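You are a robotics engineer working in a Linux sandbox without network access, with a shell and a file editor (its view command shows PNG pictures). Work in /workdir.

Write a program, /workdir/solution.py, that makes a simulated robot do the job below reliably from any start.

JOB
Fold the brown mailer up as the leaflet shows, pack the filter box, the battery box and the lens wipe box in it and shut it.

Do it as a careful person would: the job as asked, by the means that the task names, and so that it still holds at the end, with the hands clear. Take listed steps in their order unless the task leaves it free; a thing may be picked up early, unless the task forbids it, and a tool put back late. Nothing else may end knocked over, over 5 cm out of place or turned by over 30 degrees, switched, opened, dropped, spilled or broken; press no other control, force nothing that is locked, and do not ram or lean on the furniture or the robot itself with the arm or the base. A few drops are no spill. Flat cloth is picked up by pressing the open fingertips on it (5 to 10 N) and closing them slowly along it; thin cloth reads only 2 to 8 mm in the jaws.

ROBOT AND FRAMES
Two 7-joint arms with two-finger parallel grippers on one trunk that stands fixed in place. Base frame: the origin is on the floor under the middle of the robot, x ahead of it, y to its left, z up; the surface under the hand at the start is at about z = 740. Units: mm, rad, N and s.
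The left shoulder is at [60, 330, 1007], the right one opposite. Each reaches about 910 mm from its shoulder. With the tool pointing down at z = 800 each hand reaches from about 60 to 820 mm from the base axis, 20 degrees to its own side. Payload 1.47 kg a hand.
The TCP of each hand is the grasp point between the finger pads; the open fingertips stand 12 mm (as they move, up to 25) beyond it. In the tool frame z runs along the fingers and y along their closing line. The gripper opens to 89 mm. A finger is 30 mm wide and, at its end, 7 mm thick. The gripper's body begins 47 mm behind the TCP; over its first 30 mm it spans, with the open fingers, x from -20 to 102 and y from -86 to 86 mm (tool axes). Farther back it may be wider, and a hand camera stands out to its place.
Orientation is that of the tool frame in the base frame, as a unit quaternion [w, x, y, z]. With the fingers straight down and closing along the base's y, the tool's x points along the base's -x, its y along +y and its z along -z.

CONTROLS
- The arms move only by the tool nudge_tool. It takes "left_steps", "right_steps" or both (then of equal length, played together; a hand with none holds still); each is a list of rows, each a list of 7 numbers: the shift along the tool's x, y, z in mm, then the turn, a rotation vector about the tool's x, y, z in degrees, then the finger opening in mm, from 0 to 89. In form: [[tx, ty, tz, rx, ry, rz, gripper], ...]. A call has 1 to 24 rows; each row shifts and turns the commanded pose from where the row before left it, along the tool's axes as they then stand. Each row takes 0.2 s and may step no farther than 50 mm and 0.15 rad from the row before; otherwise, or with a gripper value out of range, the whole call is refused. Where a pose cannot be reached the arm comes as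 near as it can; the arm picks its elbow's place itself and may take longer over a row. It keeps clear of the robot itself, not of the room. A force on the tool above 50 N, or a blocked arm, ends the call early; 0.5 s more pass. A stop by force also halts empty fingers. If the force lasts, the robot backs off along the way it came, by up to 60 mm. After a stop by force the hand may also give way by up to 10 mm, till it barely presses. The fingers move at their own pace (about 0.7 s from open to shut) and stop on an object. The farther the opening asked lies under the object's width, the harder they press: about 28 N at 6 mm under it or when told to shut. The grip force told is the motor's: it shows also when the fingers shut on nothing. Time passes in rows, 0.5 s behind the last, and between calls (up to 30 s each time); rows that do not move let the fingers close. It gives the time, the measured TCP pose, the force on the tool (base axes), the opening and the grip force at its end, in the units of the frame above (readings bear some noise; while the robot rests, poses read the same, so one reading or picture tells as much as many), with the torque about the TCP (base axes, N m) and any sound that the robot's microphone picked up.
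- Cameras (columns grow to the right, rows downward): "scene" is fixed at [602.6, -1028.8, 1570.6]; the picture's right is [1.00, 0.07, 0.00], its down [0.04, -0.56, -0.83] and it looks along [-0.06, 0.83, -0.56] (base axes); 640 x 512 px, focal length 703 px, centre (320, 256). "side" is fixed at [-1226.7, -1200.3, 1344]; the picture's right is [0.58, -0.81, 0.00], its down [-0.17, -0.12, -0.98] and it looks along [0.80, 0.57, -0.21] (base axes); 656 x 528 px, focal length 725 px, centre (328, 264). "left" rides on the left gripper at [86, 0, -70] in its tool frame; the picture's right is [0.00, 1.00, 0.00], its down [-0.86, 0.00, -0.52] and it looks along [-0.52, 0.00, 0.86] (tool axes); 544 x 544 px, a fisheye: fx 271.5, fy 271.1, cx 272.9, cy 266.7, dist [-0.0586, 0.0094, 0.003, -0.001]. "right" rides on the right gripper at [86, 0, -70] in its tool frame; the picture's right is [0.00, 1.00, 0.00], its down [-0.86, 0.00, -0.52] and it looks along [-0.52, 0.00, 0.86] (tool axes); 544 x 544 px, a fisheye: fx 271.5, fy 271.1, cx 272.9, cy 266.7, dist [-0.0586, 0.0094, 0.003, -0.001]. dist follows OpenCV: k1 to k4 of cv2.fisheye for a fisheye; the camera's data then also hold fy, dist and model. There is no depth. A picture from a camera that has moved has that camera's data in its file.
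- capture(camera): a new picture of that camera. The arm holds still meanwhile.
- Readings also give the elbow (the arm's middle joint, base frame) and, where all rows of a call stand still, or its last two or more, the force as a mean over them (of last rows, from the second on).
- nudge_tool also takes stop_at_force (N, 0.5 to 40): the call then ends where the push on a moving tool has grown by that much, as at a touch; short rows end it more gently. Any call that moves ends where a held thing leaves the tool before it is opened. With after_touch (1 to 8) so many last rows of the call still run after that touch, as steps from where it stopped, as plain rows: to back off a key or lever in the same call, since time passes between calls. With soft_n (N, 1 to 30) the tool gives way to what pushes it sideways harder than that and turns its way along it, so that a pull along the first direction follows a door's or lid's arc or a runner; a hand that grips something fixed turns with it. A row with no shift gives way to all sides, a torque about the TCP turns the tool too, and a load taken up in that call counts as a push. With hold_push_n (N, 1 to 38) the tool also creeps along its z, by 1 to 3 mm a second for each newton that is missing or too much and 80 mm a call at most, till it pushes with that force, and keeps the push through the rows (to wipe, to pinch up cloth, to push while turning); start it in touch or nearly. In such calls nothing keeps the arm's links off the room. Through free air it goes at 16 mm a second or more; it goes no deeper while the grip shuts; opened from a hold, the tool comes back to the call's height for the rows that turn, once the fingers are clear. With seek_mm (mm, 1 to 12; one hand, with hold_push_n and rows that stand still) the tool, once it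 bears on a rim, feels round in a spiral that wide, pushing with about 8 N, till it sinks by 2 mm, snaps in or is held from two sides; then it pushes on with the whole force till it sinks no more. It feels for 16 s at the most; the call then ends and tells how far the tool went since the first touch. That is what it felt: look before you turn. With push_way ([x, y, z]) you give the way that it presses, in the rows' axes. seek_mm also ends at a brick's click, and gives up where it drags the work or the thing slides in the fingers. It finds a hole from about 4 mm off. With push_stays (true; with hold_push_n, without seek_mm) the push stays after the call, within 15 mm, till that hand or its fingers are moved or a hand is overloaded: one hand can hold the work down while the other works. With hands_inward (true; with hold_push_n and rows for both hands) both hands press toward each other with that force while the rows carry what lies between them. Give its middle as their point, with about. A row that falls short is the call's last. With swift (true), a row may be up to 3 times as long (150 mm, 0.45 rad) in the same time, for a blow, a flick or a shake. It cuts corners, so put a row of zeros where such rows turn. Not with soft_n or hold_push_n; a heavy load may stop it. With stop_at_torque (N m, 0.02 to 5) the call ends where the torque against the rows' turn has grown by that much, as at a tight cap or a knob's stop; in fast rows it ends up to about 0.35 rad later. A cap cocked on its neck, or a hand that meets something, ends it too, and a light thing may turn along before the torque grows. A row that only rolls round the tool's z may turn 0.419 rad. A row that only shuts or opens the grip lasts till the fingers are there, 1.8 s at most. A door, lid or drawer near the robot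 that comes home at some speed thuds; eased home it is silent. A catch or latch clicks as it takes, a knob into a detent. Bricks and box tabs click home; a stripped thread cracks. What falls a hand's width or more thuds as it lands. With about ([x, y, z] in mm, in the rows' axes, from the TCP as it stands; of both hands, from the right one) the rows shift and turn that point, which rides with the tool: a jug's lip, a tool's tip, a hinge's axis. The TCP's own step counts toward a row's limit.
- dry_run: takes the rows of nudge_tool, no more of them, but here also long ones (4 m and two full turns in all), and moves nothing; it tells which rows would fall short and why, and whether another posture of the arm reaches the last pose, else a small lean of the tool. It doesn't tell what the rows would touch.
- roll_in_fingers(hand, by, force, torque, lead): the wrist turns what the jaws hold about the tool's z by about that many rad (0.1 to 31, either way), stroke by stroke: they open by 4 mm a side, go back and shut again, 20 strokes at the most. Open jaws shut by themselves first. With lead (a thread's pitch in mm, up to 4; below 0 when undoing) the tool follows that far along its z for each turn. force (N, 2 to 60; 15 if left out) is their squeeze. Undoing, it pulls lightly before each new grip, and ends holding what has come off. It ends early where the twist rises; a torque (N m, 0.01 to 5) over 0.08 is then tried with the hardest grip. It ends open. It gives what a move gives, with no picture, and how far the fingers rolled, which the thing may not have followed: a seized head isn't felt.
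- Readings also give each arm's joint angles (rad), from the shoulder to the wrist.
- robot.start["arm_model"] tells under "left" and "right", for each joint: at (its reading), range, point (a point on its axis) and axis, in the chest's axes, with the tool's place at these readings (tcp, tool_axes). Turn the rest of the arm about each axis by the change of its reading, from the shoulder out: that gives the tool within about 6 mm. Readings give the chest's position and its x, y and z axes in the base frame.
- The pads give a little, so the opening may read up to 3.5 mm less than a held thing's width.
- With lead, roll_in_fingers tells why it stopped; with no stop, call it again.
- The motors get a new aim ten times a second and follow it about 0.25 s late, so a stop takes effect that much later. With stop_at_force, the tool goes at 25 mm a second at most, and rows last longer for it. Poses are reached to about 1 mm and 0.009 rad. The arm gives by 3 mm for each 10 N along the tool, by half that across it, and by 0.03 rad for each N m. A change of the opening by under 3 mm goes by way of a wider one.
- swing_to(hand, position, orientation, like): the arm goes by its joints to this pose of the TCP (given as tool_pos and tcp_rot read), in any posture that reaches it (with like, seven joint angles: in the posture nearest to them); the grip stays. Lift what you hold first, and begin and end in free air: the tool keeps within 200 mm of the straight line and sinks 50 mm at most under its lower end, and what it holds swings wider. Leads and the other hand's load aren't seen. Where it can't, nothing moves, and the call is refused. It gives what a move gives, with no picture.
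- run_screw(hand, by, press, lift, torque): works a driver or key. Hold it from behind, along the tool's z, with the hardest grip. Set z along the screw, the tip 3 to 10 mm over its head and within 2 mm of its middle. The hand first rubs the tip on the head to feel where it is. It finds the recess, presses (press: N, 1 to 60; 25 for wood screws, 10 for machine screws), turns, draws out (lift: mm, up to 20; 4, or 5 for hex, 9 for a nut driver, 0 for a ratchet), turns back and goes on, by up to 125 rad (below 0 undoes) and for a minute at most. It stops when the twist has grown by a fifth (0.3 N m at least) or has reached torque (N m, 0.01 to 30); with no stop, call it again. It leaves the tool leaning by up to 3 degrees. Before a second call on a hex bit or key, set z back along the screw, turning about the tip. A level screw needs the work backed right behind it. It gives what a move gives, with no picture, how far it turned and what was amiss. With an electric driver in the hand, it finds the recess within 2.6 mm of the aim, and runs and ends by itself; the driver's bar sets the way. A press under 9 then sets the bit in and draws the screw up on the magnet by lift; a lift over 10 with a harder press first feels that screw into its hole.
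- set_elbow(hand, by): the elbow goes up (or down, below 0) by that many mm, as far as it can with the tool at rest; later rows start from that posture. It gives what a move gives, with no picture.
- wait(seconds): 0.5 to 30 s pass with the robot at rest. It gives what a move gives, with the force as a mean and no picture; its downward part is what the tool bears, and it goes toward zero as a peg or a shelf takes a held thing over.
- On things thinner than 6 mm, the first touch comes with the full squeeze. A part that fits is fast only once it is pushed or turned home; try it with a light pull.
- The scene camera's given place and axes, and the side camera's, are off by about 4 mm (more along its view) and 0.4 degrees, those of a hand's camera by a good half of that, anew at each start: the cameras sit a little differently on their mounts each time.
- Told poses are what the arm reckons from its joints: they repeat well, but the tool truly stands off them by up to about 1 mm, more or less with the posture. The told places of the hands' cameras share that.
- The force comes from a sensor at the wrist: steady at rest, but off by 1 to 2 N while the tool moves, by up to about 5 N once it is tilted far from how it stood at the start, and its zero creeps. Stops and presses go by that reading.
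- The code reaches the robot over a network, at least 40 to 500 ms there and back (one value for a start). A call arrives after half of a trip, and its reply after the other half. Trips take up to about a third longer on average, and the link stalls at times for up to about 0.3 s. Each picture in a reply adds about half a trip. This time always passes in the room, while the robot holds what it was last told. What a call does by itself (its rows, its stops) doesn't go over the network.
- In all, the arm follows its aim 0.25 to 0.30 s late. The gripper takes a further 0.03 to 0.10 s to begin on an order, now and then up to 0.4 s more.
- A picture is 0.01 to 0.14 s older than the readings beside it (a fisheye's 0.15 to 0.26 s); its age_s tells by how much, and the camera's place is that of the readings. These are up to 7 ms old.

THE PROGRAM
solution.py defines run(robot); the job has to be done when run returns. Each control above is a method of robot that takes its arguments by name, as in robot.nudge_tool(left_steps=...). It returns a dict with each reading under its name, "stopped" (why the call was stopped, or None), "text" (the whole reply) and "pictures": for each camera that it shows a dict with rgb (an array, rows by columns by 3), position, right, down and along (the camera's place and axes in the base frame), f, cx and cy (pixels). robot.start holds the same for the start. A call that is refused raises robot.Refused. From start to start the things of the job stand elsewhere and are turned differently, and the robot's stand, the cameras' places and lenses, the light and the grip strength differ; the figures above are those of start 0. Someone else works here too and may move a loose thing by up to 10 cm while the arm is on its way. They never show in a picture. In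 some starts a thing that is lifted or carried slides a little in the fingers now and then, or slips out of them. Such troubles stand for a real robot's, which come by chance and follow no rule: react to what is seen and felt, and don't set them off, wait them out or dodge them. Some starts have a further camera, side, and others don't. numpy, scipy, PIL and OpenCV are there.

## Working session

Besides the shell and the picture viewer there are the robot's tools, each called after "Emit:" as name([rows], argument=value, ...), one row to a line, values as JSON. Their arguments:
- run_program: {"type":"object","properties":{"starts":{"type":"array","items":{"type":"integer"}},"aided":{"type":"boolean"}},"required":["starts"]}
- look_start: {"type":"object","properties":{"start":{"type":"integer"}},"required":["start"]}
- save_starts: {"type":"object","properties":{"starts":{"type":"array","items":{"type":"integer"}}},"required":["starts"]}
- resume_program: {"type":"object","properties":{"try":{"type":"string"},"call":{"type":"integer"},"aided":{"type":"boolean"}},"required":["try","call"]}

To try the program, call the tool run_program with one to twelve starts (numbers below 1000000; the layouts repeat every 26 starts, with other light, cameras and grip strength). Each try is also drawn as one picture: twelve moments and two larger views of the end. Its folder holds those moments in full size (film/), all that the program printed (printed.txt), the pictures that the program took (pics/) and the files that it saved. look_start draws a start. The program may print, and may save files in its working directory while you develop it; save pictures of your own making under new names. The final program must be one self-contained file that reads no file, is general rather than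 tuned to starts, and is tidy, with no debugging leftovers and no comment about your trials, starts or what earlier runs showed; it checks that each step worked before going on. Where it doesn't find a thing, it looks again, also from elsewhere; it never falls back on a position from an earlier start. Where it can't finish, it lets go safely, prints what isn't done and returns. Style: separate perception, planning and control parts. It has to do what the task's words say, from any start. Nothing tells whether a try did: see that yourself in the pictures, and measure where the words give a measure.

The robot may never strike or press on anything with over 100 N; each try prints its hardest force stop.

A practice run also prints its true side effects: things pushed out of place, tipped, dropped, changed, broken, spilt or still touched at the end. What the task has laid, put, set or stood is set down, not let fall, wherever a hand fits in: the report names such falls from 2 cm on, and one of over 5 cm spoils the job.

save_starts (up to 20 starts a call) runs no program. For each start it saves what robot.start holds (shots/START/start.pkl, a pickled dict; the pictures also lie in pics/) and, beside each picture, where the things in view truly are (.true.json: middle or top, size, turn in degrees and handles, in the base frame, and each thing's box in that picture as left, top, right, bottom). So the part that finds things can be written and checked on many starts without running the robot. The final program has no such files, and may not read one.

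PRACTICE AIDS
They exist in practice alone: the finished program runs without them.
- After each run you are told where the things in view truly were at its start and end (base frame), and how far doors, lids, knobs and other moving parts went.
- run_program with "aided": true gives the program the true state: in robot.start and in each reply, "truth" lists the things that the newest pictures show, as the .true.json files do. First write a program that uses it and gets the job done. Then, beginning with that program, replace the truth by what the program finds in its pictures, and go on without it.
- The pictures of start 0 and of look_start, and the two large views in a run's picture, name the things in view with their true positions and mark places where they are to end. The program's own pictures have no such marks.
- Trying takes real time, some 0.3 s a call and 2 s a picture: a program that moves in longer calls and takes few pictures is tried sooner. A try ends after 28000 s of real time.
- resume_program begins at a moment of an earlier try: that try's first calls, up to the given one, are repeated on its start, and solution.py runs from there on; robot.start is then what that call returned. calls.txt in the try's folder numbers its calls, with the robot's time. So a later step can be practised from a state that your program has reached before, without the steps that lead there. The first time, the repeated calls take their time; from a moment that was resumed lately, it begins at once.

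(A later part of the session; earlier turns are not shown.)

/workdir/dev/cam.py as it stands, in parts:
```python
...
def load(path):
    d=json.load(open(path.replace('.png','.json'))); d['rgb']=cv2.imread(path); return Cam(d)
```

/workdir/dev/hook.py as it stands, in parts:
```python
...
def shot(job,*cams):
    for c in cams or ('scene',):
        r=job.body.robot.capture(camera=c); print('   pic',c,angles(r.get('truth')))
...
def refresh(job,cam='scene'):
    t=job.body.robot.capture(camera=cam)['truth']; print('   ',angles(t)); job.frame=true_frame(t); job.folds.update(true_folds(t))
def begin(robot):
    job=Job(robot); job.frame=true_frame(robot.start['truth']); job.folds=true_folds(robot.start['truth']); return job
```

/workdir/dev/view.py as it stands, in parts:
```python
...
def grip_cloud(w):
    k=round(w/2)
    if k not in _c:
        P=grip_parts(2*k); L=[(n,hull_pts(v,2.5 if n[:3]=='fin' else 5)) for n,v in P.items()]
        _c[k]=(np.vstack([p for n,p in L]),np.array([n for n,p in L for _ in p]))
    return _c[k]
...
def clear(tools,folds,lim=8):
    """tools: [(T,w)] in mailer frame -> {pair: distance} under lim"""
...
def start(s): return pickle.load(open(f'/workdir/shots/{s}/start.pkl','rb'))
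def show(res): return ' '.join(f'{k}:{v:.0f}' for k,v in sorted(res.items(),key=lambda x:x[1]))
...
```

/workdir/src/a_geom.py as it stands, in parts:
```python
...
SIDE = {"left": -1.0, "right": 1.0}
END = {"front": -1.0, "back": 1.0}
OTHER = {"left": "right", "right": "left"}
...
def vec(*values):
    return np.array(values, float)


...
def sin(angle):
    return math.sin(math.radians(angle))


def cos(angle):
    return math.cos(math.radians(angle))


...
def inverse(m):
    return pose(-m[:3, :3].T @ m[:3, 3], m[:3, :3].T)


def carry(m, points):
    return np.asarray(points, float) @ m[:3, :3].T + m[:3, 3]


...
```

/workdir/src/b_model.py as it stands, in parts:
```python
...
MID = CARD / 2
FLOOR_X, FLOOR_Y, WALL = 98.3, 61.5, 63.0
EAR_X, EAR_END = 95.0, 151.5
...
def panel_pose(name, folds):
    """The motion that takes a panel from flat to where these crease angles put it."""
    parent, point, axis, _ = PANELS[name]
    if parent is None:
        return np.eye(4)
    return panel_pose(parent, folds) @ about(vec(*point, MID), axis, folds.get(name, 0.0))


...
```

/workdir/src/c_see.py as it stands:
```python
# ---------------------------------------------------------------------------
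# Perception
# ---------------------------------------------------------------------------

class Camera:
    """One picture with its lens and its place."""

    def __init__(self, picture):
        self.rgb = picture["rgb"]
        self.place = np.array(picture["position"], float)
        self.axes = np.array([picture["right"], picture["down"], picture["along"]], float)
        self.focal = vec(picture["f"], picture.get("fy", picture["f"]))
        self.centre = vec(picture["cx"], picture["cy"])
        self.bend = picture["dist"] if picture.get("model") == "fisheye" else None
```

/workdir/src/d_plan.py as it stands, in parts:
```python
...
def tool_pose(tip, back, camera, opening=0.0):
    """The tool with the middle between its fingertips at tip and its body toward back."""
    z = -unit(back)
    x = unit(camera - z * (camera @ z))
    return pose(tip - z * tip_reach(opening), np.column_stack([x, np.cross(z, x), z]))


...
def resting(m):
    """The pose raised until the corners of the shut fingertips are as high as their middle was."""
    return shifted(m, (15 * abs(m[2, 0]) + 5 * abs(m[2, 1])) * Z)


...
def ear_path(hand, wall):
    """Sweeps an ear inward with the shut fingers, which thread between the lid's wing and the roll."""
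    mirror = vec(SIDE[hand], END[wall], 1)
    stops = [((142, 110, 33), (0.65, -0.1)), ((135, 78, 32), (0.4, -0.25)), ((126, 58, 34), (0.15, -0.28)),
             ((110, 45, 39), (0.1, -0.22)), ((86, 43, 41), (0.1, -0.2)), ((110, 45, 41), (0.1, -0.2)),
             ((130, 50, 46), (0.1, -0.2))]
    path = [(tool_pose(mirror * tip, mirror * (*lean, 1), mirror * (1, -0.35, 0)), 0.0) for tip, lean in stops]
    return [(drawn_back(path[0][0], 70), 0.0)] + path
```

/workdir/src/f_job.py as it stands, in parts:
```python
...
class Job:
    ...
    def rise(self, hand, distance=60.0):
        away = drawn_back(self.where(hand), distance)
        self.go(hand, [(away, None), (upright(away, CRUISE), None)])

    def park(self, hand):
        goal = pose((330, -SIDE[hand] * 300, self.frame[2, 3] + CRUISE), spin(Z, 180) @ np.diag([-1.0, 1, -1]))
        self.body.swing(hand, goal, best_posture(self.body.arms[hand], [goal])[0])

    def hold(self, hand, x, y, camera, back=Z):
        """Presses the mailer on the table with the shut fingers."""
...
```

```bash
cd /workdir; cat src/f_job.py dev/hook.py dev/x1.py dev/x2.py dev/build.sh dev/last.sh; cat dev/view.py
```

```text
# ---------------------------------------------------------------------------
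# The job
# ---------------------------------------------------------------------------

class Job:
    def __init__(self, robot):
        self.body = Body(robot)
        self.frame = None
        self.folds = {}

    def placed(self, path):
        return [(self.frame @ m, opening) for m, opening in path]

    def go(self, hand, path, **options):
        self.body.go(hand, self.placed(path), **options)

    def where(self, hand):
        return inverse(self.frame) @ self.body.aim[hand]

    def felt(self, hand):
        return self.frame[:3, :3].T @ self.body.force(hand)

    def come(self, hand, path):
        """Brings a hand over the path's first pose, in a posture that suits the whole path."""
        path = self.placed([(upright(path[0][0], CRUISE), path[0][1])] + path)
        joints, cost = best_posture(self.body.arms[hand], [m for m, _ in path])
        if cost > 6.0:
            raise Trouble(f"the {hand} arm does not reach its work")
        self.body.swing(hand, path[0][0], joints)
        self.body.opening[hand] = path[0][1]

    def rise(self, hand, distance=60.0):
        away = drawn_back(self.where(hand), distance)
        self.go(hand, [(away, None), (upright(away, CRUISE), None)])

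    def park(self, hand):
        goal = pose((330, -SIDE[hand] * 300, self.frame[2, 3] + CRUISE), spin(Z, 180) @ np.diag([-1.0, 1, -1]))
        self.body.swing(hand, goal, best_posture(self.body.arms[hand], [goal])[0])

    def hold(self, hand, x, y, camera, back=Z):
        """Presses the mailer on the table with the shut fingers."""
        spot = resting(tool_pose(vec(x, y, CARD), back, camera))
        self.come(hand, [(spot, 0.0)])
        self.go(hand, [(shifted(spot, 100 * Z), 0.0), (shifted(spot, 6 * Z), 0.0)])
        free = self.body.force(hand)
        if not self.body.touch(hand, self.frame @ shifted(spot, -6 * Z)):
            raise Trouble("the mailer is not under the hand")
        self.note("touched", self.where(hand)[:3, 3] - spot[:3, 3])
        self.body.press(hand, 24.0)
        self.note("held", self.where(hand)[:3, 3] - spot[:3, 3], self.body.force(hand) - free)

    def lift(self, hand, crease, camera, pin, then):
        """Raises a flat panel by its edge. The path that is to follow decides the posture."""
        def at(beyond, drop):
            tip = crease.at(crease.reach + beyond, 0) - drop * Z
            return crease.finger(tip, LIFT_LEAN, camera, LIFT_OPENING)
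        self.come(hand, [at(8, 0)] + then)
        self.go(hand, [at(8, -90), at(8, -6)])
        free = self.felt(hand)
        self.body.touch(hand, self.frame @ at(8, 7)[0])
        drop = at(8, 0)[0][2, 3] - self.where(hand)[2, 3] + 0.7
        self.go(hand, [at(8, drop), at(-5, drop)], step=3)
        for _ in range(3):
            push = (self.felt(hand) - free) @ crease.out
            self.note("lift", drop, self.felt(hand) - free, self.felt(OTHER[hand]))
            if abs(push - pin) < 1.5:
                break
            crease.point += crease.out * (push - pin) / 2.0
            self.go(hand, [at(-5, drop)], step=3)
        path = lifting_path(crease, camera, drop)
        self.go(hand, path[:3], step=4)
        self.note("lifting", self.felt(hand) - free)
        self.go(hand, path[3:6], step=4)
        self.note("lifting", self.felt(hand) - free)
        self.go(hand, path[6:], step=6)
        self.note("lifted")

    def raise_wall(self, wall):
        end = END[wall]
        crease = Crease(f"right {wall} ear", along=end * (FLOOR_Y + 26))
        turn = wall_path(wall)
        self.hold("left", -20, end * (FLOOR_Y + 22), -X)
        self.lift("right", crease, end * Y, 8.0, turn)
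        self.go("right", shovel_path(crease, end * Y, 60) + [ear_grasp(wall, 0, 60, LIFT_OPENING)], step=8)
        self.body.grip("right", 0)
        self.note("grasp", self.body.width("right"))
        self.rise("left")
        self.park("left")
        self.go("right", turn[:-3], step=10, turn=5)
        self.note("peak")
        self.go("right", turn[-3:], step=10, turn=5)
        self.body.grip("right", 30)
        self.note("open")
        self.rise("right")
        self.note("risen")

    def crease_roll(self, hand):
        crease = Crease(f"{hand} inner")
        self.hold(OTHER[hand], -SIDE[hand] * 50, 0, -SIDE[hand] * X)
        self.lift(hand, crease, -Y, 9.0, roll_path(crease))
        for stop in roll_path(crease):
            self.go(hand, [stop], step=8)
            self.note("bend", self.felt(hand))
        self.rise(hand)
        self.rise(OTHER[hand])

    def fold_ear(self, hand, wall):
        path = ear_path(hand, wall)
        self.come(hand, path)
        self.go(hand, path[:2])
        for stop in path[2:]:
            self.go(hand, [stop], step=8)
            self.note("ear", self.felt(hand))
        self.rise(hand)


np.set_printoptions(suppress=True, precision=1, linewidth=200)
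AB={'left':'L','right':'R','front':'f','back':'b','inner':'in','outer':'out','wall':'','lid':'lid','tuck':'tuck','flap':'','ear':'e','wing':'w','top':'top'}
def angles(truth):
    o=[]
    for t in truth or []:
        if 'now' in t and abs(t['now'])>0.9: o.append(''.join(AB[x] for x in t['name'].split()[2:])+'=%.0f'%t['now'])
        if t['name']=='brown mailer': o.append('M%s y%.0f t%.0f'%(np.array(t['centre']).astype(int),t['yaw'],t['tilt']))
    return ' '.join(sorted(o))
def _note(self,tag,*v):
    print('%5.1f'%self.body.reading['time'],tag,*[np.round(x,1) if not isinstance(x,str) else x for x in v],'|',angles(self.body.reading.get('truth')))
Job.note=_note
def shot(job,*cams):
    for c in cams or ('scene',):
        r=job.body.robot.capture(camera=c); print('   pic',c,angles(r.get('truth')))
def true_folds(truth):
    f={}
    for t in truth:
        if 'now' in t:
            n=t['name'][13:].replace(' wall top',' top').replace(' wall','').replace('lid wing','wing').replace(' flap','')
            f[n]=t['now']
    return f
def true_frame(truth):
    """mailer frame from the rounded truth"""
    m=[t for t in truth if t['name']=='brown mailer'][0]
    f=true_folds(truth); P=[((0,0,0),m['centre'])]
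    for t,n in zip([t for t in truth if 'now' in t],f):
        if n in('front','back','left outer','right outer') or (n.split()[-1] in('top','inner') and n.split()[0]+' outer' in f):
            P.append((carry(panel_pose(PANELS[n][0],f),vec(*PANELS[n][1],MID)),t['pivot']))
    a=np.array([p for p,_ in P],float); b=np.array([p for _,p in P],float)
    r=least_squares(lambda v:np.r_[(carry(flat_pose(*v,740),a)-b)[:,:2].ravel(),v[2]-m['yaw']],[*m['centre'][:2],m['yaw']]).x
    return flat_pose(*r,740)
def refresh(job,cam='scene'):
    t=job.body.robot.capture(camera=cam)['truth']; print('   ',angles(t)); job.frame=true_frame(t); job.folds.update(true_folds(t))
def begin(robot):
    job=Job(robot); job.frame=true_frame(robot.start['truth']); job.folds=true_folds(robot.start['truth']); return job
def run(robot):
    job=begin(robot)
    try:
        for h in ('right','left'):
            for w in END: job.fold_ear(h,w)
            job.park(h)
        refresh(job)
    except Trouble as e: print('TROUBLE',e); shot(job)
def run(robot):
    job=Job(robot); job.frame=flat_pose(519.3,-2.6,-87.8,740); b=job.body
    def st(tag):
        print(tag,b.reading['time'],*[np.r_[carry(inverse(job.frame),b.pose(h)[:3,3]),job.felt(h)] for h in HANDS],angles(b.reading.get('truth')))
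    st('start')
    b.opening['right']=40
    r=b.move({'right':[(shifted(b.aim['right'],job.frame[:3,:3]@vec(0,.2,5)),None)]},step=4); st('up')
    if r: print(b.reading['text'][:1500]); return
    r=b.move({'right':[(shifted(b.aim['right'],job.frame[:3,:3]@vec(0,2,10)),None)]},step=4); st('up')
    if r: print(b.reading['text'][:1500]); return
    r=b.move({'right':[(shifted(b.aim['right'],job.frame[:3,:3]@vec(0,5,14)),None)]},step=4); st('up')
    if r: print(b.reading['text'][:1500]); return
#!/bin/bash
# build.sh [experiment]  -> solution.py
cd /workdir
if [ -z "$1" ]; then cat src/[a-z]_*.py > solution.py; else cat src/[a-z]_*.py dev/hook.py dev/$1.py > solution.py; fi
python3 -c "compile(open('/workdir/solution.py').read(),'s','exec')"
#!/bin/bash
d=$(ls -d /workdir/runs/* | tail -1); echo $d; cat $d/printed.txt
"""offline clearance model and drawing"""
import sys,pickle; sys.path.insert(0,'/workdir/dev')
exec(''.join(open('/workdir/src/'+f).read() for f in ('a_geom.py','b_model.py','c_see.py','d_plan.py')))
np.set_printoptions(suppress=True,precision=1,linewidth=170)
from scipy.spatial import ConvexHull, cKDTree
def boxp(x0,x1,y0,y1,z0,z1): return np.array([[x,y,z] for x in(x0,x1) for y in(y0,y1) for z in(z0,z1)],float)
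def grip_parts(w):
    t=tip_reach(w); P={}
    for s in(-1,1):
        h=w/2
        P['fin%d'%s]=np.vstack([boxp(-15,15,h,h+7,t-1,t),boxp(-16,16,h,h+10,t-38,t-37)])*[1,s,1]
        P['kn%d'%s]=np.vstack([boxp(-16,16,h+2,h+18,t-40,t-38),boxp(-14,14,h+10,h+33,t-67,t-56)])*[1,s,1]
        P['lk%d'%s]=np.vstack([boxp(-8,8,h+20,h+33+8*w/89,t-67,t-60),boxp(-8,8,30,45+20*w/89,-95,-85)])*[1,s,1]
    P['body']=np.vstack([boxp(-20,28,-42,42,-48,-47),boxp(-30,34,-50,50,-90,-89),boxp(-37,37,-38,38,-150,-149)])
    P['cam']=np.array([[x,y,z] for x,z in((76,-76),(102,-61),(114,-85),(88,-100)) for y in(-16,16)],float)
    P['arm']=np.array([[x,y,z] for x,z in((38,-115),(38,-126),(86,-98),(82,-88)) for y in(-8,8)],float)
    P['box']=boxp(-58,-30,-17,17,-120,-77)
    P['wrist']=np.array([[42*cos(a),42*sin(a),z] for a in range(0,360,45) for z in(-150,-290)])
    return P
_c={}
def hull_pts(V,d=4):
    H=ConvexHull(V); out=[]
    for s in H.simplices:
        a,b,c=V[s]; n=int(max(np.linalg.norm(a-b),np.linalg.norm(a-c),np.linalg.norm(b-c))/d)+1
        i,j=np.meshgrid(np.arange(n+1),np.arange(n+1)); m=i+j<=n
        out.append(a+(b-a)*(i[m]/n)[:,None]+(c-a)*(j[m]/n)[:,None])
    o=np.vstack(out); return o[np.unique((o/d*1.3).round(),axis=0,return_index=True)[1]]
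def grip_cloud(w):
    k=round(w/2)
    if k not in _c:
        P=grip_parts(2*k); L=[(n,hull_pts(v,2.5 if n[:3]=='fin' else 5)) for n,v in P.items()]
        _c[k]=(np.vstack([p for n,p in L]),np.array([n for n,p in L for _ in p]))
    return _c[k]
_p={}
def panel_pts(n):
    if n not in _p:
        o=np.array(PANELS[n][3],np.float32); lo,hi=o.min(0),o.max(0)
        G=[(x,y,MID) for x in np.linspace(lo[0],hi[0],int((hi[0]-lo[0])/3)+2) for y in np.linspace(lo[1],hi[1],int((hi[1]-lo[1])/3)+2) if cv2.pointPolygonTest(o,(float(x),float(y)),True)>-0.5]
        _p[n]=np.array(G)
    return _p[n]
def clear(tools,folds,lim=8):
    """tools: [(T,w)] in mailer frame -> {pair: distance} under lim"""
    res={}; C=[]
    for i,(T,w) in enumerate(tools):
        p,l=grip_cloud(w); q=carry(T,p); C.append((q,l)); tr=cKDTree(q)
        for part in set(l):
            z=q[l==part,2].min()
            if z<lim and part[:3]!='fin': res[f'{i}{part}-table']=z
        for n in PANELS:
            d,j=tr.query(carry(panel_pose(n,folds),panel_pts(n)),distance_upper_bound=lim+1.5)
            m=np.isfinite(d)
            for dd,jj in zip(d[m],j[m]):
                k=f'{i}{l[jj]}-{n}'; res[k]=min(res.get(k,99),dd-1.5)
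    if len(C)==2:
        d,j=cKDTree(C[0][0]).query(C[1][0]); k=d.argmin()
        if d[k]<40: res[f'HH {C[0][1][j[k]]}-{C[1][1][k]}']=d[k]
    return res
def draw(tools,folds,views=((0,0),(90,0),(0,89.9),(35,30)),S=0.9,size=420,ctr=(0,30,110)):
    F=[]
    for n in PANELS:
        o=np.array(PANELS[n][3],float); F.append((carry(panel_pose(n,folds),np.c_[o,np.full(len(o),MID)]),(90,140,190),1))
    for i,(T,w) in enumerate(tools):
        for n,v in grip_parts(w).items():
            q=carry(T,v)
            for s in ConvexHull(v).simplices: F.append((q[s],((200,120,120),(120,190,120))[i] if n in('body','wrist') else (90,90,90),0))
    ims=[]
    for az,el in views:
        R=spin(X,el)@spin(Z,-az); im=np.full((size,size,3),255,np.uint8)
        G=[((q-ctr)@R.T,c,e) for q,c,e in F]
        if el==0: cv2.line(im,(0,int(size/2+ctr[2]*S)),(size,int(size/2+ctr[2]*S)),(0,0,0))
        for q,c,e in sorted(G,key=lambda g:-g[0][:,1].mean()):
            n=np.cross(q[1]-q[0],q[2]-q[0]); sh=0.65+0.35*abs(n@unit(vec(.3,-.8,.5)))/(np.linalg.norm(n)+1e-9)
            uv=(np.c_[q[:,0],-q[:,2]]*S+size/2).astype(np.int32); cv2.fillPoly(im,[uv],tuple(x*sh for x in c))
        for q,c,e in G:
            if e: cv2.polylines(im,[(np.c_[q[:,0],-q[:,2]]*S+size/2).astype(np.int32)],True,(0,0,160),1)
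        ims.append(im)
    return np.hstack(ims)
def start(s): return pickle.load(open(f'/workdir/shots/{s}/start.pkl','rb'))
def show(res): return ' '.join(f'{k}:{v:.0f}' for k,v in sorted(res.items(),key=lambda x:x[1]))
S8=start(8); ARM={h:Arm(S8,h) for h in HANDS}; M8=flat_pose(519.3,-2.6,-87.8,740)
def feas(h,poses,M=M8,verbose=False):
    P=[M@p for p in poses]; P=[upright(P[0],740+CRUISE)]+P
    j,c=best_posture(ARM[h],P)
    if j is None: print(h,'no posture'); return
    np.set_printoptions(precision=2); J=[]; q=j
    for g in steps_along(P):
        q,m=ARM[h].solve(g,q); J.append(np.r_[q,m,ARM[h].forward(q)[1][2:,1].max()])
    J=np.array(J); print(h,'cost %.2f'%c,'min',J.min(0),'max',J.max(0))
    if verbose: print(J)
    np.set_printoptions(precision=1)
```

```bash
cd /workdir; ls runs/021_start8 runs/021_start8/pics runs/022_start8 pics dev; tail -5 runs/021_start8/calls.txt; cat runs/021_start8/printed.txt | tail -30
```

```text
dev:
a.png
b.png
build.sh
cam.py
e1.py
hook.py
last.sh
lib0.py
m.png
mont.py
view.py
x1.py
x2.py

pics:

runs/021_start8:
calls.txt
film
film.png
pics
printed.txt
solution.py

runs/021_start8/pics:
000_left.json
000_left.png
000_right.json
000_right.png
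000_scene.json
000_scene.png
000_side.json
000_side.png
033_scene.json
033_scene.png
066_scene.json
066_scene.png
109_scene.json
109_scene.png
148_scene.json
148_scene.png

runs/022_start8:
calls.txt
film
film.png
pics
printed.txt
solution.py
115 227.2 s nudge_tool
116 229.6 s nudge_tool
117 233.4 s swing_to
118 236.4 s swing_to
119 236.5 s capture
161.0 bend [-0.4  0.4 -0.5] | M[520  -4 741] y-88 t0 Rbe=13 Rfe=12 Rin=154 Rtop=21 b=55 f=57
162.0 bend [-0.2  0.8 -1.1] | M[520  -4 741] y-88 t0 Rbe=13 Rfe=12 Rin=154 Rtop=21 b=55 f=57
163.1 bend [-0.1  0.8 -1.2] | M[520  -4 741] y-88 t0 Rbe=13 Rfe=12 Rin=154 Rtop=21 b=55 f=57
164.1 bend [-0.8  0.4 -1. ] | M[520  -4 741] y-88 t0 Rbe=13 Rfe=12 Rin=154 Rtop=21 b=55 f=56
165.1 bend [-0.3  0.6 -0.9] | M[520  -4 741] y-88 t0 Rbe=13 Rfe=12 Rin=154 Rtop=21 b=55 f=56
    M[519  -4 742] y-88 t0 Rbe=13 Rfe=11 Rin=154 Rout=-1 Rtop=19 f=56
185.2 touched [-0.3  0.7  0.7] | M[519  -3 742] y-88 t0 Rbe=13 Rfe=12 Rin=155 Rtop=20 b=54 f=55
188.1 held [-0.2  0.4  0.1] [-4.1 -1.5 24.6] | M[519  -3 741] y-88 t0 Rbe=13 Rfe=12 Rin=155 Rtop=20 b=54 f=55
198.4 lift 1.1 [-5.3 -1.5  3.5] [-0.2 -2.3 22.6] | M[519  -3 741] y-88 t0 Rbe=13 Rfe=11 Rin=155 Rtop=20 b=54 f=55
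199.3 lift 1.1 [-8.2 -1.9  3.6] [ 0.3 -2.5 22.9] | M[519  -3 741] y-88 t0 Rbe=13 Rfe=11 Rin=155 Rtop=20 b=54 f=55
201.7 lifting [-8.3 -1.   2. ] | Lin=13 Ltop=13 M[519  -4 741] y-88 t0 Rbe=13 Rfe=11 Rin=155 Rtop=20 b=54 f=55
204.7 lifting [-1.5  0.1 -0.7] | Lin=61 Lout=2 Ltop=10 M[519  -4 741] y-88 t0 Rbe=13 Rfe=11 Rin=155 b=54 f=55
206.7 lifted | Lin=29 M[519  -4 741] y-88 t0 Rbe=13 Rfe=11 Rin=155 Rtop=20 b=53 f=55
208.7 bend [-1.5 -0.   0. ] | Lin=29 M[520  -4 741] y-88 t0 Rbe=13 Rfe=11 Rin=155 Rtop=20 b=53 f=55
210.8 bend [-1.4  0.3 -0.3] | Lin=29 M[520  -4 741] y-88 t0 Rbe=13 Rfe=11 Rin=155 Rtop=20 b=53 f=55
211.8 bend [-2.7 -0.   0. ] | Lin=34 Ltop=2 M[520  -4 741] y-88 t0 Rbe=13 Rfe=11 Rin=155 b=53 f=55
213.0 bend [-2.  -0.3 -0.6] | Lin=45 Lout=2 Ltop=6 M[520  -4 741] y-88 t0 Rbe=13 Rfe=11 Rin=154 b=53 f=55
214.2 bend [-3.2  0.9 -1.7] | Lin=57 Lout=2 Ltop=12 M[520  -4 741] y-88 t0 Rbe=13 Rfe=11 Rin=154 b=53 f=55
215.2 bend [-2.9  0.6 -1.5] | Lin=74 Lout=2 Ltop=14 M[520  -4 741] y-88 t0 Rbe=13 Rfe=11 Rin=154 b=53 f=55
216.2 bend [-2.9 -0.8 -0.7] | Lin=90 Lout=2 Ltop=13 M[520  -4 741] y-88 t0 Rbe=13 Rfe=11 Rin=154 b=53 f=55
217.2 bend [-3.3  0.2 -0.1] | Lin=110 Lout=2 Ltop=12 M[520  -4 741] y-88 t0 Rbe=13 Rfe=11 Rin=154 b=53 f=55
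218.2 bend [-3.3  0.   0.5] | Lin=131 Lout=2 Ltop=11 M[520  -4 741] y-88 t0 Rbe=13 Rfe=11 Rin=154 b=53 f=55
219.1 bend [-2.7 -0.1  0.9] | Lin=150 Ltop=10 M[520  -4 741] y-88 t0 Rbe=13 Rfe=11 Rin=154 b=53 f=55
220.1 bend [-2.1 -0.9  2.9] | Lin=154 Ltop=24 M[520  -4 741] y-88 t0 Rbe=13 Rfe=11 Rin=154 b=53 f=55
221.1 bend [-1.3  0.4  0.8] | Lin=145 Ltop=15 M[520  -4 741] y-88 t0 Rbe=13 Rfe=11 Rin=154 b=53 f=55
222.2 bend [-2.2  0.8  0. ] | Lin=129 Ltop=13 M[520  -4 741] y-88 t0 Rbe=13 Rfe=11 Rin=154 b=53 f=55
223.2 bend [-1.7  0.1 -0.1] | Lin=112 Ltop=11 M[520  -3 741] y-88 t0 Rbe=13 Rfe=11 Rin=154 b=53 f=55
224.2 bend [-1.2  0.  -0.2] | Lin=96 Ltop=10 M[520  -3 741] y-88 t0 Rbe=13 Rfe=11 Rin=154 b=53 f=55
225.2 bend [-1.2 -0.5 -0.3] | Lin=82 Ltop=8 M[520  -3 741] y-88 t0 Rbe=13 Rfe=11 Rin=154 b=53 f=55
    Lin=82 Ltop=8 M[519  -4 742] y-88 t0 Rbe=13 Rfe=11 Rin=154 Rtop=19 f=55
```

View /workdir/start0/pics/000_scene.png

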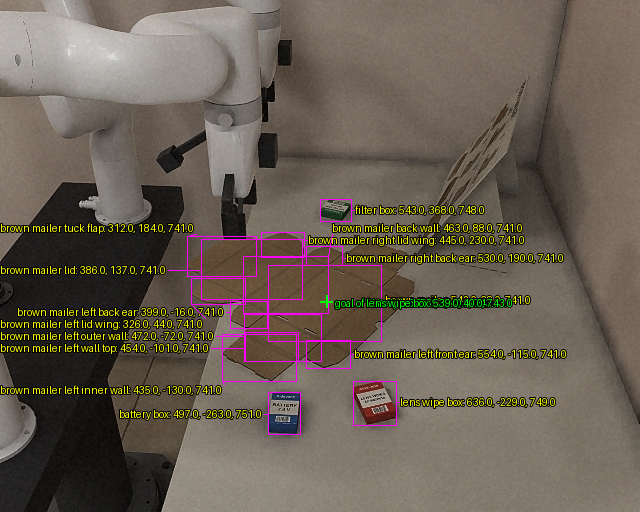

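```bash
cd /workdir; ls runs/003_start8/pics runs/004_start8/pics; sed -n 40,52p runs/021_start8/calls.txt; cat dev/cam.py dev/mont.py
```

```text
runs/003_start8/pics:
000_left.json
000_left.png
000_right.json
000_right.png
000_scene.json
000_scene.png
000_side.json
000_side.png

runs/004_start8/pics:
000_left.json
000_left.png
000_right.json
000_right.png
000_scene.json
000_scene.png
000_side.json
000_side.png
003_left.json
003_left.png
007_right.json
007_right.png
008_scene.json
008_scene.png
40 95.4 s nudge_tool
41 97.8 s nudge_tool
42 100.8 s swing_to
43 104.8 s nudge_tool
44 108.8 s nudge_tool
45 112.3 s nudge_tool
46 113.3 s nudge_tool
47 116.0 s nudge_tool
48 118.1 s swing_to
49 118.1 s capture
50 121.3 s swing_to
51 123.7 s nudge_tool
52 125.3 s nudge_tool
import numpy as np, cv2, json
class Cam:
    def __init__(s,d):
        s.p=np.array(d['position'],float); s.R=np.array([d['right'],d['down'],d['along']],float)
        s.f=d['f']; s.fy=d.get('fy',s.f); s.cx=d['cx']; s.cy=d['cy']; s.k=np.array(d['dist']) if d.get('model')=='fisheye' else None
        s.rgb=d.get('rgb')
    def proj(s,P):
        q=(np.asarray(P,float)-s.p)@s.R.T
        if s.k is None: x=q[...,0]/q[...,2]; y=q[...,1]/q[...,2]
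        else:
            r=np.hypot(q[...,0],q[...,1])+1e-9; t=np.arctan2(r,q[...,2]); t2=t*t
            td=t*(1+t2*(s.k[0]+t2*(s.k[1]+t2*(s.k[2]+t2*s.k[3])))); x=q[...,0]*td/r; y=q[...,1]*td/r
        return np.stack([s.f*x+s.cx,s.fy*y+s.cy],-1)
    def ray(s,uv):
        uv=np.asarray(uv,float); x=(uv[...,0]-s.cx)/s.f; y=(uv[...,1]-s.cy)/s.fy
        if s.k is None: d=np.stack([x,y,np.ones_like(x)],-1)
        else:
            td=np.hypot(x,y)+1e-9; t=td.copy()
            for _ in range(8):
                t2=t*t; t=td/(1+t2*(s.k[0]+t2*(s.k[1]+t2*(s.k[2]+t2*s.k[3]))))
            d=np.stack([x/td*np.sin(t),y/td*np.sin(t),np.cos(t)],-1)
        d=d@s.R; return d/np.linalg.norm(d,axis=-1,keepdims=True)
    def warp(s,P):
        uv=s.proj(P).astype(np.float32); return cv2.remap(s.rgb,uv[...,0],uv[...,1],cv2.INTER_CUBIC)
def load(path):
    d=json.load(open(path.replace('.png','.json'))); d['rgb']=cv2.imread(path); return Cam(d)
import sys, cv2, numpy as np
def mont(files, cols, out, scale=1.0, labels=None):
    ims=[cv2.imread(f) if isinstance(f,str) else f for f in files]
    h=max(i.shape[0] for i in ims); w=max(i.shape[1] for i in ims)
    rows=(len(ims)+cols-1)//cols
    M=np.zeros((rows*h,cols*w,3),np.uint8)
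    for k,i in enumerate(ims):
        i=i.copy()
        if labels: cv2.putText(i,str(labels[k]),(5,25),0,0.8,(0,255,255),2)
        M[k//cols*h:k//cols*h+i.shape[0],k%cols*w:k%cols*w+i.shape[1]]=i
    if scale!=1: M=cv2.resize(M,None,fx=scale,fy=scale,interpolation=cv2.INTER_AREA if scale<1 else cv2.INTER_CUBIC)
    cv2.imwrite(out,M)
if __name__=='__main__':
    mont(sys.argv[4:],int(sys.argv[2]),sys.argv[1],float(sys.argv[3]))
```

View /workdir/runs/021_start8/pics/066_scene.png

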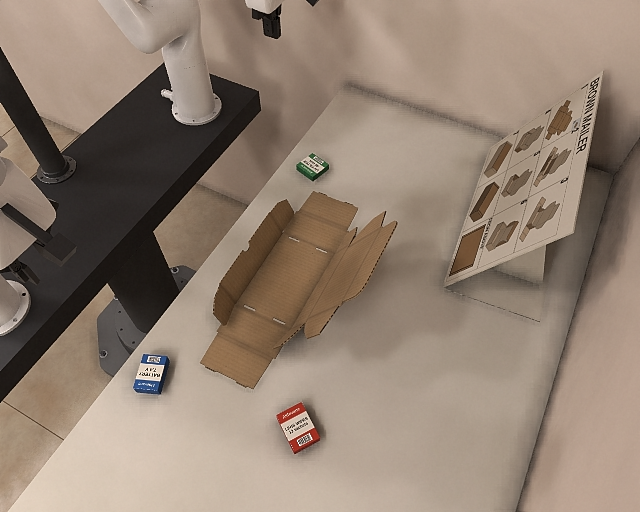

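```bash
cd /workdir; python3 dev/mont.py dev/m.png 2 1.6 runs/004_start8/pics/003_left.png runs/004_start8/pics/007_right.png
```

```text
(no output)
```

View /workdir/dev/m.png

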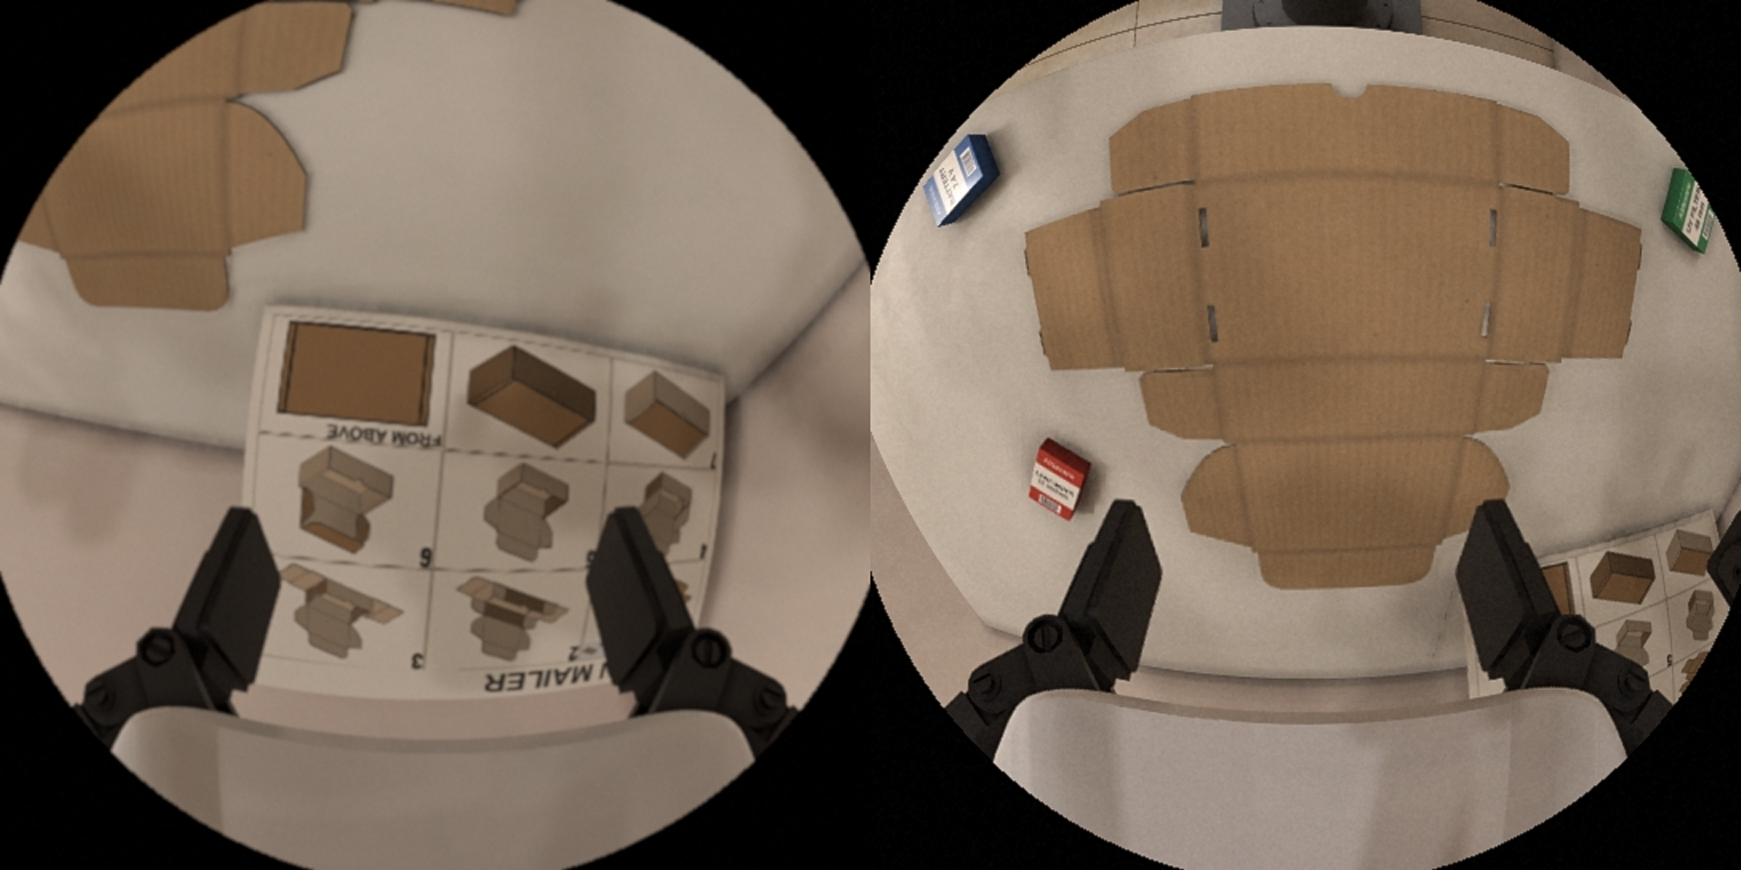

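```bash
cd /workdir; ls shots/8/pics; python3 -c "
import json
for t in json.load(open('shots/8/pics/000_scene.true.json')) if True else []:
    print(t)
" 2>&1 | cut -c1-420 | head -14; python3 - <<'E'
import pickle
s=pickle.load(open('/workdir/shots/8/start.pkl','rb')); print(s.keys()); print(s['pictures']['left'].keys())
E
```

```text
000_left.json
000_left.png
000_left.true.json
000_right.json
000_right.png
000_right.true.json
000_scene.json
000_scene.png
000_scene.true.json
000_side.json
000_side.png
000_side.true.json
time_s
things
dict_keys(['stopped', 'text', 'time', 'left_tool_pos', 'left_tcp_rot', 'left_force', 'left_torque', 'left_width', 'left_finger_force', 'left_joint angles', 'left_elbow', 'right_tool_pos', 'right_tcp_rot', 'right_force', 'right_torque', 'right_width', 'right_finger_force', 'right_joint angles', 'right_elbow', 'chest position', 'chest axes', 'pictures', 'arm_model'])
dict_keys(['position', 'right', 'down', 'along', 'f', 'cx', 'cy', 'fy', 'dist', 'model', 'age_s', 'rgb'])
```

```bash
cd /workdir; python3 -c "
import json
for t in json.load(open('shots/8/pics/000_scene.true.json'))['things']:
    print(t)
" 2>&1 | cut -c1-330 | sed -n '1,7p;12,13p'
```

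```text
{'name': 'brown mailer', 'centre': [519.0, -3.0, 741.0], 'size': [196.0, 123.0, 3.0], 'yaw': -88.0, 'tilt': 0, 'foot_top_z': [740.0, 743.0], 'box': [236, 232, 336, 329]}
{'name': 'filter box', 'centre': [422.0, 283.0, 748.0], 'size': [54.0, 54.0, 17.0], 'yaw': 164.0, 'tilt': 0, 'foot_top_z': [740.0, 757.0], 'box': [296, 153, 329, 181]}
{'name': 'brown mailer inside', 'top': [523.0, -2.0, 743.0], 'size': [152.0, 96.0], 'yaw': -88.0}
{'name': 'battery box', 'centre': [412.0, -294.0, 751.0], 'size': [44.0, 64.0, 22.0], 'yaw': -157.0, 'tilt': 0, 'foot_top_z': [740.0, 762.0], 'box': [133, 354, 170, 395]}
{'name': 'lens wipe box', 'centre': [686.0, -254.0, 749.0], 'size': [48.0, 68.0, 18.0], 'yaw': 56.0, 'tilt': 0, 'foot_top_z': [740.0, 758.0], 'box': [276, 402, 320, 454]}
{'name': 'brown mailer right inner wall', 'centre': [526.0, -202.0, 741.0], 'handles': [[527.0, -225.0, 741.0]], 'moves': 'turns', 'axis': [-1.0, -0.04, 0.0], 'pivot': [525.0, -171.0, 741.0], 'now': 0.0, 'shut_open': [90.0, 0.0], 'box': [201, 334, 272, 389]}
{'name': 'brown mailer right wall top', 'centre': [525.0, -167.0, 741.0], 'moves': 'turns', 'axis': [-1.0, -0.04, 0.0], 'pivot': [525.0, -164.0, 741.0], 'now': 0.0, 'shut_open': [90.0, 0.0], 'box': [218, 332, 274, 360]}
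{'name': 'brown mailer front wall', 'centre': [426.0, -6.0, 741.0], 'moves': 'turns', 'axis': [-0.04, 1.0, 0.0], 'pivot': [458.0, -5.0, 741.0], 'now': 0.0, 'shut_open': [90.0, 0.0], 'box': [209, 222, 283, 303]}
{'name': 'brown mailer left outer wall', 'centre': [515.0, 127.0, 741.0], 'moves': 'turns', 'axis': [1.0, 0.04, 0.0], 'pivot': [516.0, 96.0, 741.0], 'now': 0.0, 'shut_open': [90.0, 0.0], 'box': [283, 211, 349, 252]}
```

```bash
cd /workdir; cat > /tmp/t1.py <<'E'
exec(open('/workdir/dev/view.py').read())
def ear_angle(T,w,hand,wall,wa):
    """largest ear angle the fingers force"""
    p,l=grip_cloud(w); q=carry(T,p); s=SIDE[hand]; e=END[wall]
    m=inverse(panel_pose(wall,{wall:wa})); q=carry(m,q)
    dx=s*q[:,0]-EAR_X; h=e*q[:,1]-FLOOR_Y; n=q[:,2]-MID; d=np.hypot(dx,n)
    top=np.interp(d,[0,32,56.5],[61.5,58.5,45.5]); k=(d<56.5)&(h<top)&(h>2)
    if not k.any(): return None
    a=np.degrees(np.arctan2(n,dx))[k]; i=a.argmax(); return round(a[i]+2),round(d[k][i]),round(h[k][i]),l[k][i]
for wall,wa in(('front',65),('back',59)):
    for T,w in ear_path('right',wall):
        f={'front':65,'back':59,'lid':-4}
        H=resting(tool_pose(vec(-55,0,3),vec(-sin(15),0,cos(15)),-X))
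        r=clear([(T,w),(H,0)],f,8); r={k:v for k,v in r.items() if f'right {wall} ear' not in k and 'floor' not in k}
        print(wall,ear_angle(T,w,'right',wall,wa),show(r))
E
python3 /tmp/t1.py
```

```text
front None 
front (-21, 56, 46, np.str_('fin-1')) 
front (32, 37, 55, np.str_('fin-1')) 
front (69, 44, 50, np.str_('fin-1')) 
front (94, 33, 27, np.str_('fin-1')) 
front (132, 32, 36, np.str_('fin1')) 
front (94, 34, 29, np.str_('fin-1')) 
front (68, 48, 50, np.str_('fin-1')) 
back None 
back (-17, 56, 45, np.str_('fin1')) 
back (39, 40, 53, np.str_('fin1')) 
back (71, 49, 46, np.str_('fin1')) 
back (94, 36, 24, np.str_('fin1')) 
back (128, 35, 33, np.str_('fin-1')) 
back (94, 37, 25, np.str_('fin1')) 
back (71, 54, 47, np.str_('fin1')) 
```

```bash
cd /workdir; cat >> /tmp/t1.py <<'E'
print()
for wall,wa in(('front',65),('back',59)):
  mirror=vec(1,END[wall],1)
  for tip,lean,cam in[((86,43,41),(.1,-.2),-.35),((78,47,38),(.1,-.15),-.35),((74,52,36),(.1,-.1),-.2),((72,56,35),(.1,-.05),-.1),((72,60,35),(.1,0),0)]:
        T=tool_pose(mirror*tip,mirror*(*lean,1),mirror*(1,cam,0)); w=0
        f={'front':65,'back':59,'lid':-4}
        H=resting(tool_pose(vec(-65,0,3),vec(-sin(15),0,cos(15)),-X))
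        r=clear([(T,w),(H,0)],f,15); r={k:v for k,v in r.items() if f'right {wall} ear' not in k and 'floor' not in k}
        print(wall,tip,ear_angle(T,w,'right',wall,wa),show(r))
E
python3 /tmp/t1.py | tail -10
```

```text
front (86, 43, 41) (132, 32, 36, np.str_('fin1')) 
front (78, 47, 38) (148, 35, 34, np.str_('fin1')) 
front (74, 52, 36) (158, 38, 33, np.str_('fin1')) 0fin1-front:14
front (72, 56, 35) (164, 39, 33, np.str_('fin1')) 0fin1-front:11
front (72, 60, 35) (168, 39, 34, np.str_('fin1')) 0fin1-front:7
back (86, 43, 41) (128, 35, 33, np.str_('fin-1')) 
back (78, 47, 38) (143, 37, 32, np.str_('fin-1')) 
back (74, 52, 36) (153, 39, 32, np.str_('fin-1')) 
back (72, 56, 35) (159, 40, 32, np.str_('fin-1')) 0fin-1-back:14
back (72, 60, 35) (163, 40, 33, np.str_('fin-1')) 0fin-1-back:10
```

```bash
cd /workdir; python3 - <<'E'
import re
p='src/d_plan.py'; s=open(p).read()
s=s.replace("""             ((110, 45, 39), (0.1, -0.22)), ((86, 43, 41), (0.1, -0.2)), ((110, 45, 41), (0.1, -0.2)),
             ((130, 50, 46), (0.1, -0.2))]""","""             ((110, 45, 39), (0.1, -0.22)), ((86, 43, 41), (0.1, -0.2)), ((78, 47, 38), (0.1, -0.15)),
             ((75, 51, 36), (0.1, -0.1)), ((73, 55, 35), (0.1, -0.07)),
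             ((86, 43, 41), (0.1, -0.2)), ((110, 45, 41), (0.1, -0.2)), ((130, 50, 46), (0.1, -0.2))]""")
open(p,'w').write(s)
p='src/f_job.py'; s=open(p).read()
s=s.replace("""    def fold_ear(self""","""    def hold_floor(self, hand):
        side = SIDE[hand]
        self.hold(hand, side * 55, 0, side * X, vec(side * sin(15), 0, cos(15)))

    def fold_ear(self""")
open(p,'w').write(s)
E
cat > dev/x1.py <<'E'
def run(robot):
    job=begin(robot)
    try:
        for h in ('left','right'):
            job.hold_floor(OTHER[h])
            for w in END: job.fold_ear(h,w)
            if h=='left':
                job.park(h); job.rise('right'); job.park('right')
        job.park('right')
        refresh(job)
    except Trouble as e: print('TROUBLE',e); shot(job)
E
dev/build.sh x1
```

```text
(no output)
```

Emit:
resume_program(try="021_start8", call=48, aided=true)

```text
start 8: the program ran to its end; ended at 228 s after 67 calls; force stops 0; side effects: spares box is still touched; spares box left front ear is still touched; picture: runs/023_start8/film.png
truly, at the start (base frame, mm): brown mailer middle [519.0, -3.0, 741.0], turned -88.0 degrees; filter box middle [422.0, 283.0, 748.0], turned 164.0 degrees; brown mailer inside top [523.0, -2.0, 743.0], turned -88.0 degrees; battery box middle [412.0, -294.0, 751.0], turned -157.0 degrees; lens wipe box middle [686.0, -254.0, 749.0], turned 56.0 degrees; brown mailer right inner wall middle [526.0, -202.0, 741.0], turned to 0.0 degrees (shut 90.0, open 0.0); brown mailer right wall top middle [525.0, -167.0, 741.0], turned to 0.0 degrees (shut 90.0, open 0.0); brown mailer right front ear middle [432.0, -128.0, 741.0], turned to -0.0 degrees (shut 90.0, open 0.0); brown mailer right outer wall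 middle [524.0, -133.0, 741.0], turned to 0.0 degrees (shut 90.0, open 0.0); brown mailer right back ear middle [615.0, -122.0, 741.0], turned to 0.0 degrees (shut 90.0, open 0.0); brown mailer left front ear middle [423.0, 116.0, 741.0], turned to -0.0 degrees (shut 90.0, open 0.0); brown mailer front wall middle [426.0, -6.0, 741.0], turned to 0.0 degrees (shut 90.0, open 0.0); brown mailer left outer wall middle [515.0, 127.0, 741.0], turned to 0.0 degrees (shut 90.0, open 0.0); brown mailer left wall top middle [513.0, 162.0, 741.0], turned to 0.0 degrees (shut 90.0, open 0.0); brown mailer left inner wall middle [512.0, 196.0, 741.0], turned to 0.0 degrees (shut 90.0, open 0.0); brown mailer right lid wing middle [708.0, -106.0, 741.0], turned to 0.0 degrees (shut 90.0, open 0.0)
truly, at the end (base frame, mm): brown mailer middle [515.0, -10.0, 741.0], turned -93.0 degrees; filter box middle [422.0, 283.0, 748.0], turned 164.0 degrees; brown mailer inside top [519.0, -10.0, 743.0], turned -93.0 degrees; battery box middle [412.0, -294.0, 751.0], turned -157.0 degrees; lens wipe box middle [686.0, -254.0, 749.0], turned 56.0 degrees; brown mailer left front ear middle [467.0, 94.0, 781.0], turned to 76.5 degrees (shut 90.0, open 0.0); brown mailer left outer wall middle [521.0, 120.0, 742.0], turned to 0.3 degrees (shut 90.0, open 0.0); brown mailer left back ear middle [584.0, 90.0, 781.0], turned to 71.6 degrees (shut 90.0, open 0.0); brown mailer left wall top middle [523.0, 155.0, 742.0], turned to -0.0 degrees (shut 90.0, open 0.0); brown mailer front wall middle [439.0, -7.0, 769.0], turned to 60.7 degrees (shut 90.0, open 0.0); brown mailer back wall middle [599.0, -14.0, 764.0], turned to 45.9 degrees (shut 90.0, open 0.0); brown mailer left inner wall middle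 [525.0, 189.0, 742.0], turned to -0.0 degrees (shut 90.0, open 0.0); brown mailer left lid wing middle [657.0, 88.0, 841.0], turned to 41.0 degrees (shut 90.0, open 0.0); brown mailer lid middle [663.0, -17.0, 830.0], turned to -0.4 degrees (shut 90.0, open 0.0); brown mailer right back ear middle [574.0, -110.0, 782.0], turned to 85.2 degrees (shut 90.0, open 0.0); brown mailer right front ear middle [458.0, -109.0, 781.0], turned to 75.9 degrees (shut 90.0, open 0.0)
truly, parts that move: brown mailer right inner wall turns from 90 (shut) to 0 (open) degrees: 0 at the start, 0 to 0 on the way, -0 at the end; brown mailer right wall top turns from 90 (shut) to 0 (open) degrees: 0 at the start, 0 to 0 on the way, 0 at the end; brown mailer right front ear turns from 90 (shut) to 0 (open) degrees: -0 at the start, -0 to 147.7 on the way, 75.9 at the end; brown mailer right outer wall turns from 90 (shut) to 0 (open) degrees: 0 at the start, 0 to 0.6 on the way, 0.4 at the end; brown mailer right back ear turns from 90 (shut) to 0 (open) degrees: 0 at the start, 0 to 160.8 on the way, 85.2 at the end; brown mailer left front ear turns from 90 (shut) to 0 (open) degrees: -0 at the start, -0 to 153.4 on the way, 76.5 at the end; brown mailer front wall turns from 90 (shut) to 0 (open) degrees: 0 at the start, 0 to 92.1 on the way, 60.7 at the end; brown mailer left outer wall turns from 90 (shut) to 0 (open) degrees: 0 at the start, 0 to 0.3 on the way, 0.3 at the end
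=134 Lfe=82 Llidw=41 M[523  -6 741] y-90 t0 Rbe=14 Rfe=14 b=52 f=54
161.6 ear [-1.   0.4  0.4] | Lbe=139 Lfe=82 Llidw=41 M[523  -6 741] y-90 t0 Rbe=14 Rfe=14 b=47 f=54
162.8 ear [-0.8 -0.1  0.3] | Lbe=113 Lfe=82 Llidw=41 M[523  -6 741] y-90 t0 Rbe=14 Rfe=14 b=47 f=54
164.2 ear [-0.9  0.4  0.1] | Lbe=86 Lfe=82 M[523  -6 741] y-90 t0 Rbe=14 Rfe=14 b=47 f=54
165.4 ear [-0.6  1.   0. ] | Lbe=72 Lfe=82 M[523  -6 741] y-90 t0 Rbe=14 Rfe=14 b=47 f=54
183.7 touched [0.6 2.3 2.6] | Lbe=72 Lfe=82 Llidw=41 M[522  -6 741] y-90 t0 Rfe=14 b=48 f=55
186.7 held [-2.8  4.3 -0.4] [ 4.4  1.3 23.2] | Lbe=72 Lfe=78 Llidw=41 M[515 -10 742] y-94 t0 Rfe=14 b=48 f=59
192.9 ear [-0.  -0.3 -0.8] | Lbe=72 Lfe=77 M[515 -10 742] y-93 t0 Rfe=48 b=48 f=59
194.3 ear [ 0.3 -0.6  0.2] | Lbe=72 Lfe=77 M[515 -10 741] y-93 t0 Rbe=14 Rfe=72 b=48 f=59
195.5 ear [-0.1  0.4  0.2] | Lbe=72 Lfe=77 M[515 -10 741] y-93 t0 Rbe=14 Rfe=95 b=48 f=59
196.9 ear [ 0.2 -0.1  0.7] | Lbe=72 Lfe=77 M[515 -10 741] y-93 t0 Rbe=14 Rfe=122 b=48 f=59
197.9 ear [0.4 0.3 0.2] | Lbe=72 Lfe=77 M[515 -10 741] y-93 t0 Rbe=14 Rfe=134 b=48 f=60
198.7 ear [-0.3  0.9 -0.3] | Lbe=72 Lfe=77 M[515 -10 741] y-93 t0 Rbe=14 Rfe=142 b=48 f=60
199.4 ear [0.1 0.3 0.7] | Lbe=72 Lfe=77 M[515 -10 741] y-93 t0 Rbe=14 Rfe=148 b=48 f=60
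200.6 ear [ 0.1 -0.1  0.1] | Lbe=72 Lfe=77 M[515 -10 741] y-93 t0 Rbe=14 Rfe=122 b=48 f=60
202.0 ear [-0.4 -0.4  0.1] | Lbe=72 Lfe=77 M[515 -10 741] y-93 t0 Rbe=14 Rfe=95 b=48 f=60
203.2 ear [-0.8 -0.3 -0.1] | Lbe=72 Lfe=77 M[515 -10 741] y-93 t0 Rbe=14 Rfe=76 b=48 f=60
211.1 ear [ 0.5  1.2 -0.7] | Lbe=72 Lfe=77 M[515 -10 741] y-93 t0 Rbe=36 b=58 f=60
212.5 ear [ 0.7  1.5 -1.5] | Lbe=72 Lfe=77 M[515 -10 742] y-93 t0 Rbe=75 b=58 f=60
213.7 ear [ 1.2  0.2 -1. ] | Lbe=72 Lfe=77 M[515 -10 741] y-93 t0 Rbe=113 Rfe=76 b=58 f=60
215.1 ear [ 0.4  0.1 -0.2] | Lbe=72 Lfe=77 M[515 -10 741] y-93 t0 Rbe=142 Rfe=76 b=53 f=60
216.1 ear [ 0.1  0.1 -0.4] | Lbe=72 Lfe=77 M[515 -10 741] y-93 t0 Rbe=152 Rfe=76 b=51 f=60
216.8 ear [0.4 0.2 0.3] | Lbe=72 Lfe=77 M[515 -10 741] y-93 t0 Rbe=156 Rfe=76 b=48 f=60
217.6 ear [-0.1  0.  -0.1] | Lbe=72 Lfe=77 M[515 -10 741] y-93 t0 Rbe=161 Rfe=76 b=46 f=60
218.8 ear [ 0.2  0.5 -0.1] | Lbe=72 Lfe=77 M[515 -10 741] y-93 t0 Rbe=138 Rfe=76 b=46 f=60
220.2 ear [ 0.   0.2 -0.2] | Lbe=72 Lfe=77 M[515 -10 741] y-93 t0 Rbe=109 Rfe=76 b=46 f=60
221.4 ear [-0.1  0.4 -0.7] | Lbe=72 Lfe=77 M[515 -10 741] y-93 t0 Rbe=85 b=46 f=60
    Lbe=72 Lfe=76 Llidw=41 M[515 -10 741] y-93 t0 Rbe=85 Rfe=76 b=46 f=61
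```

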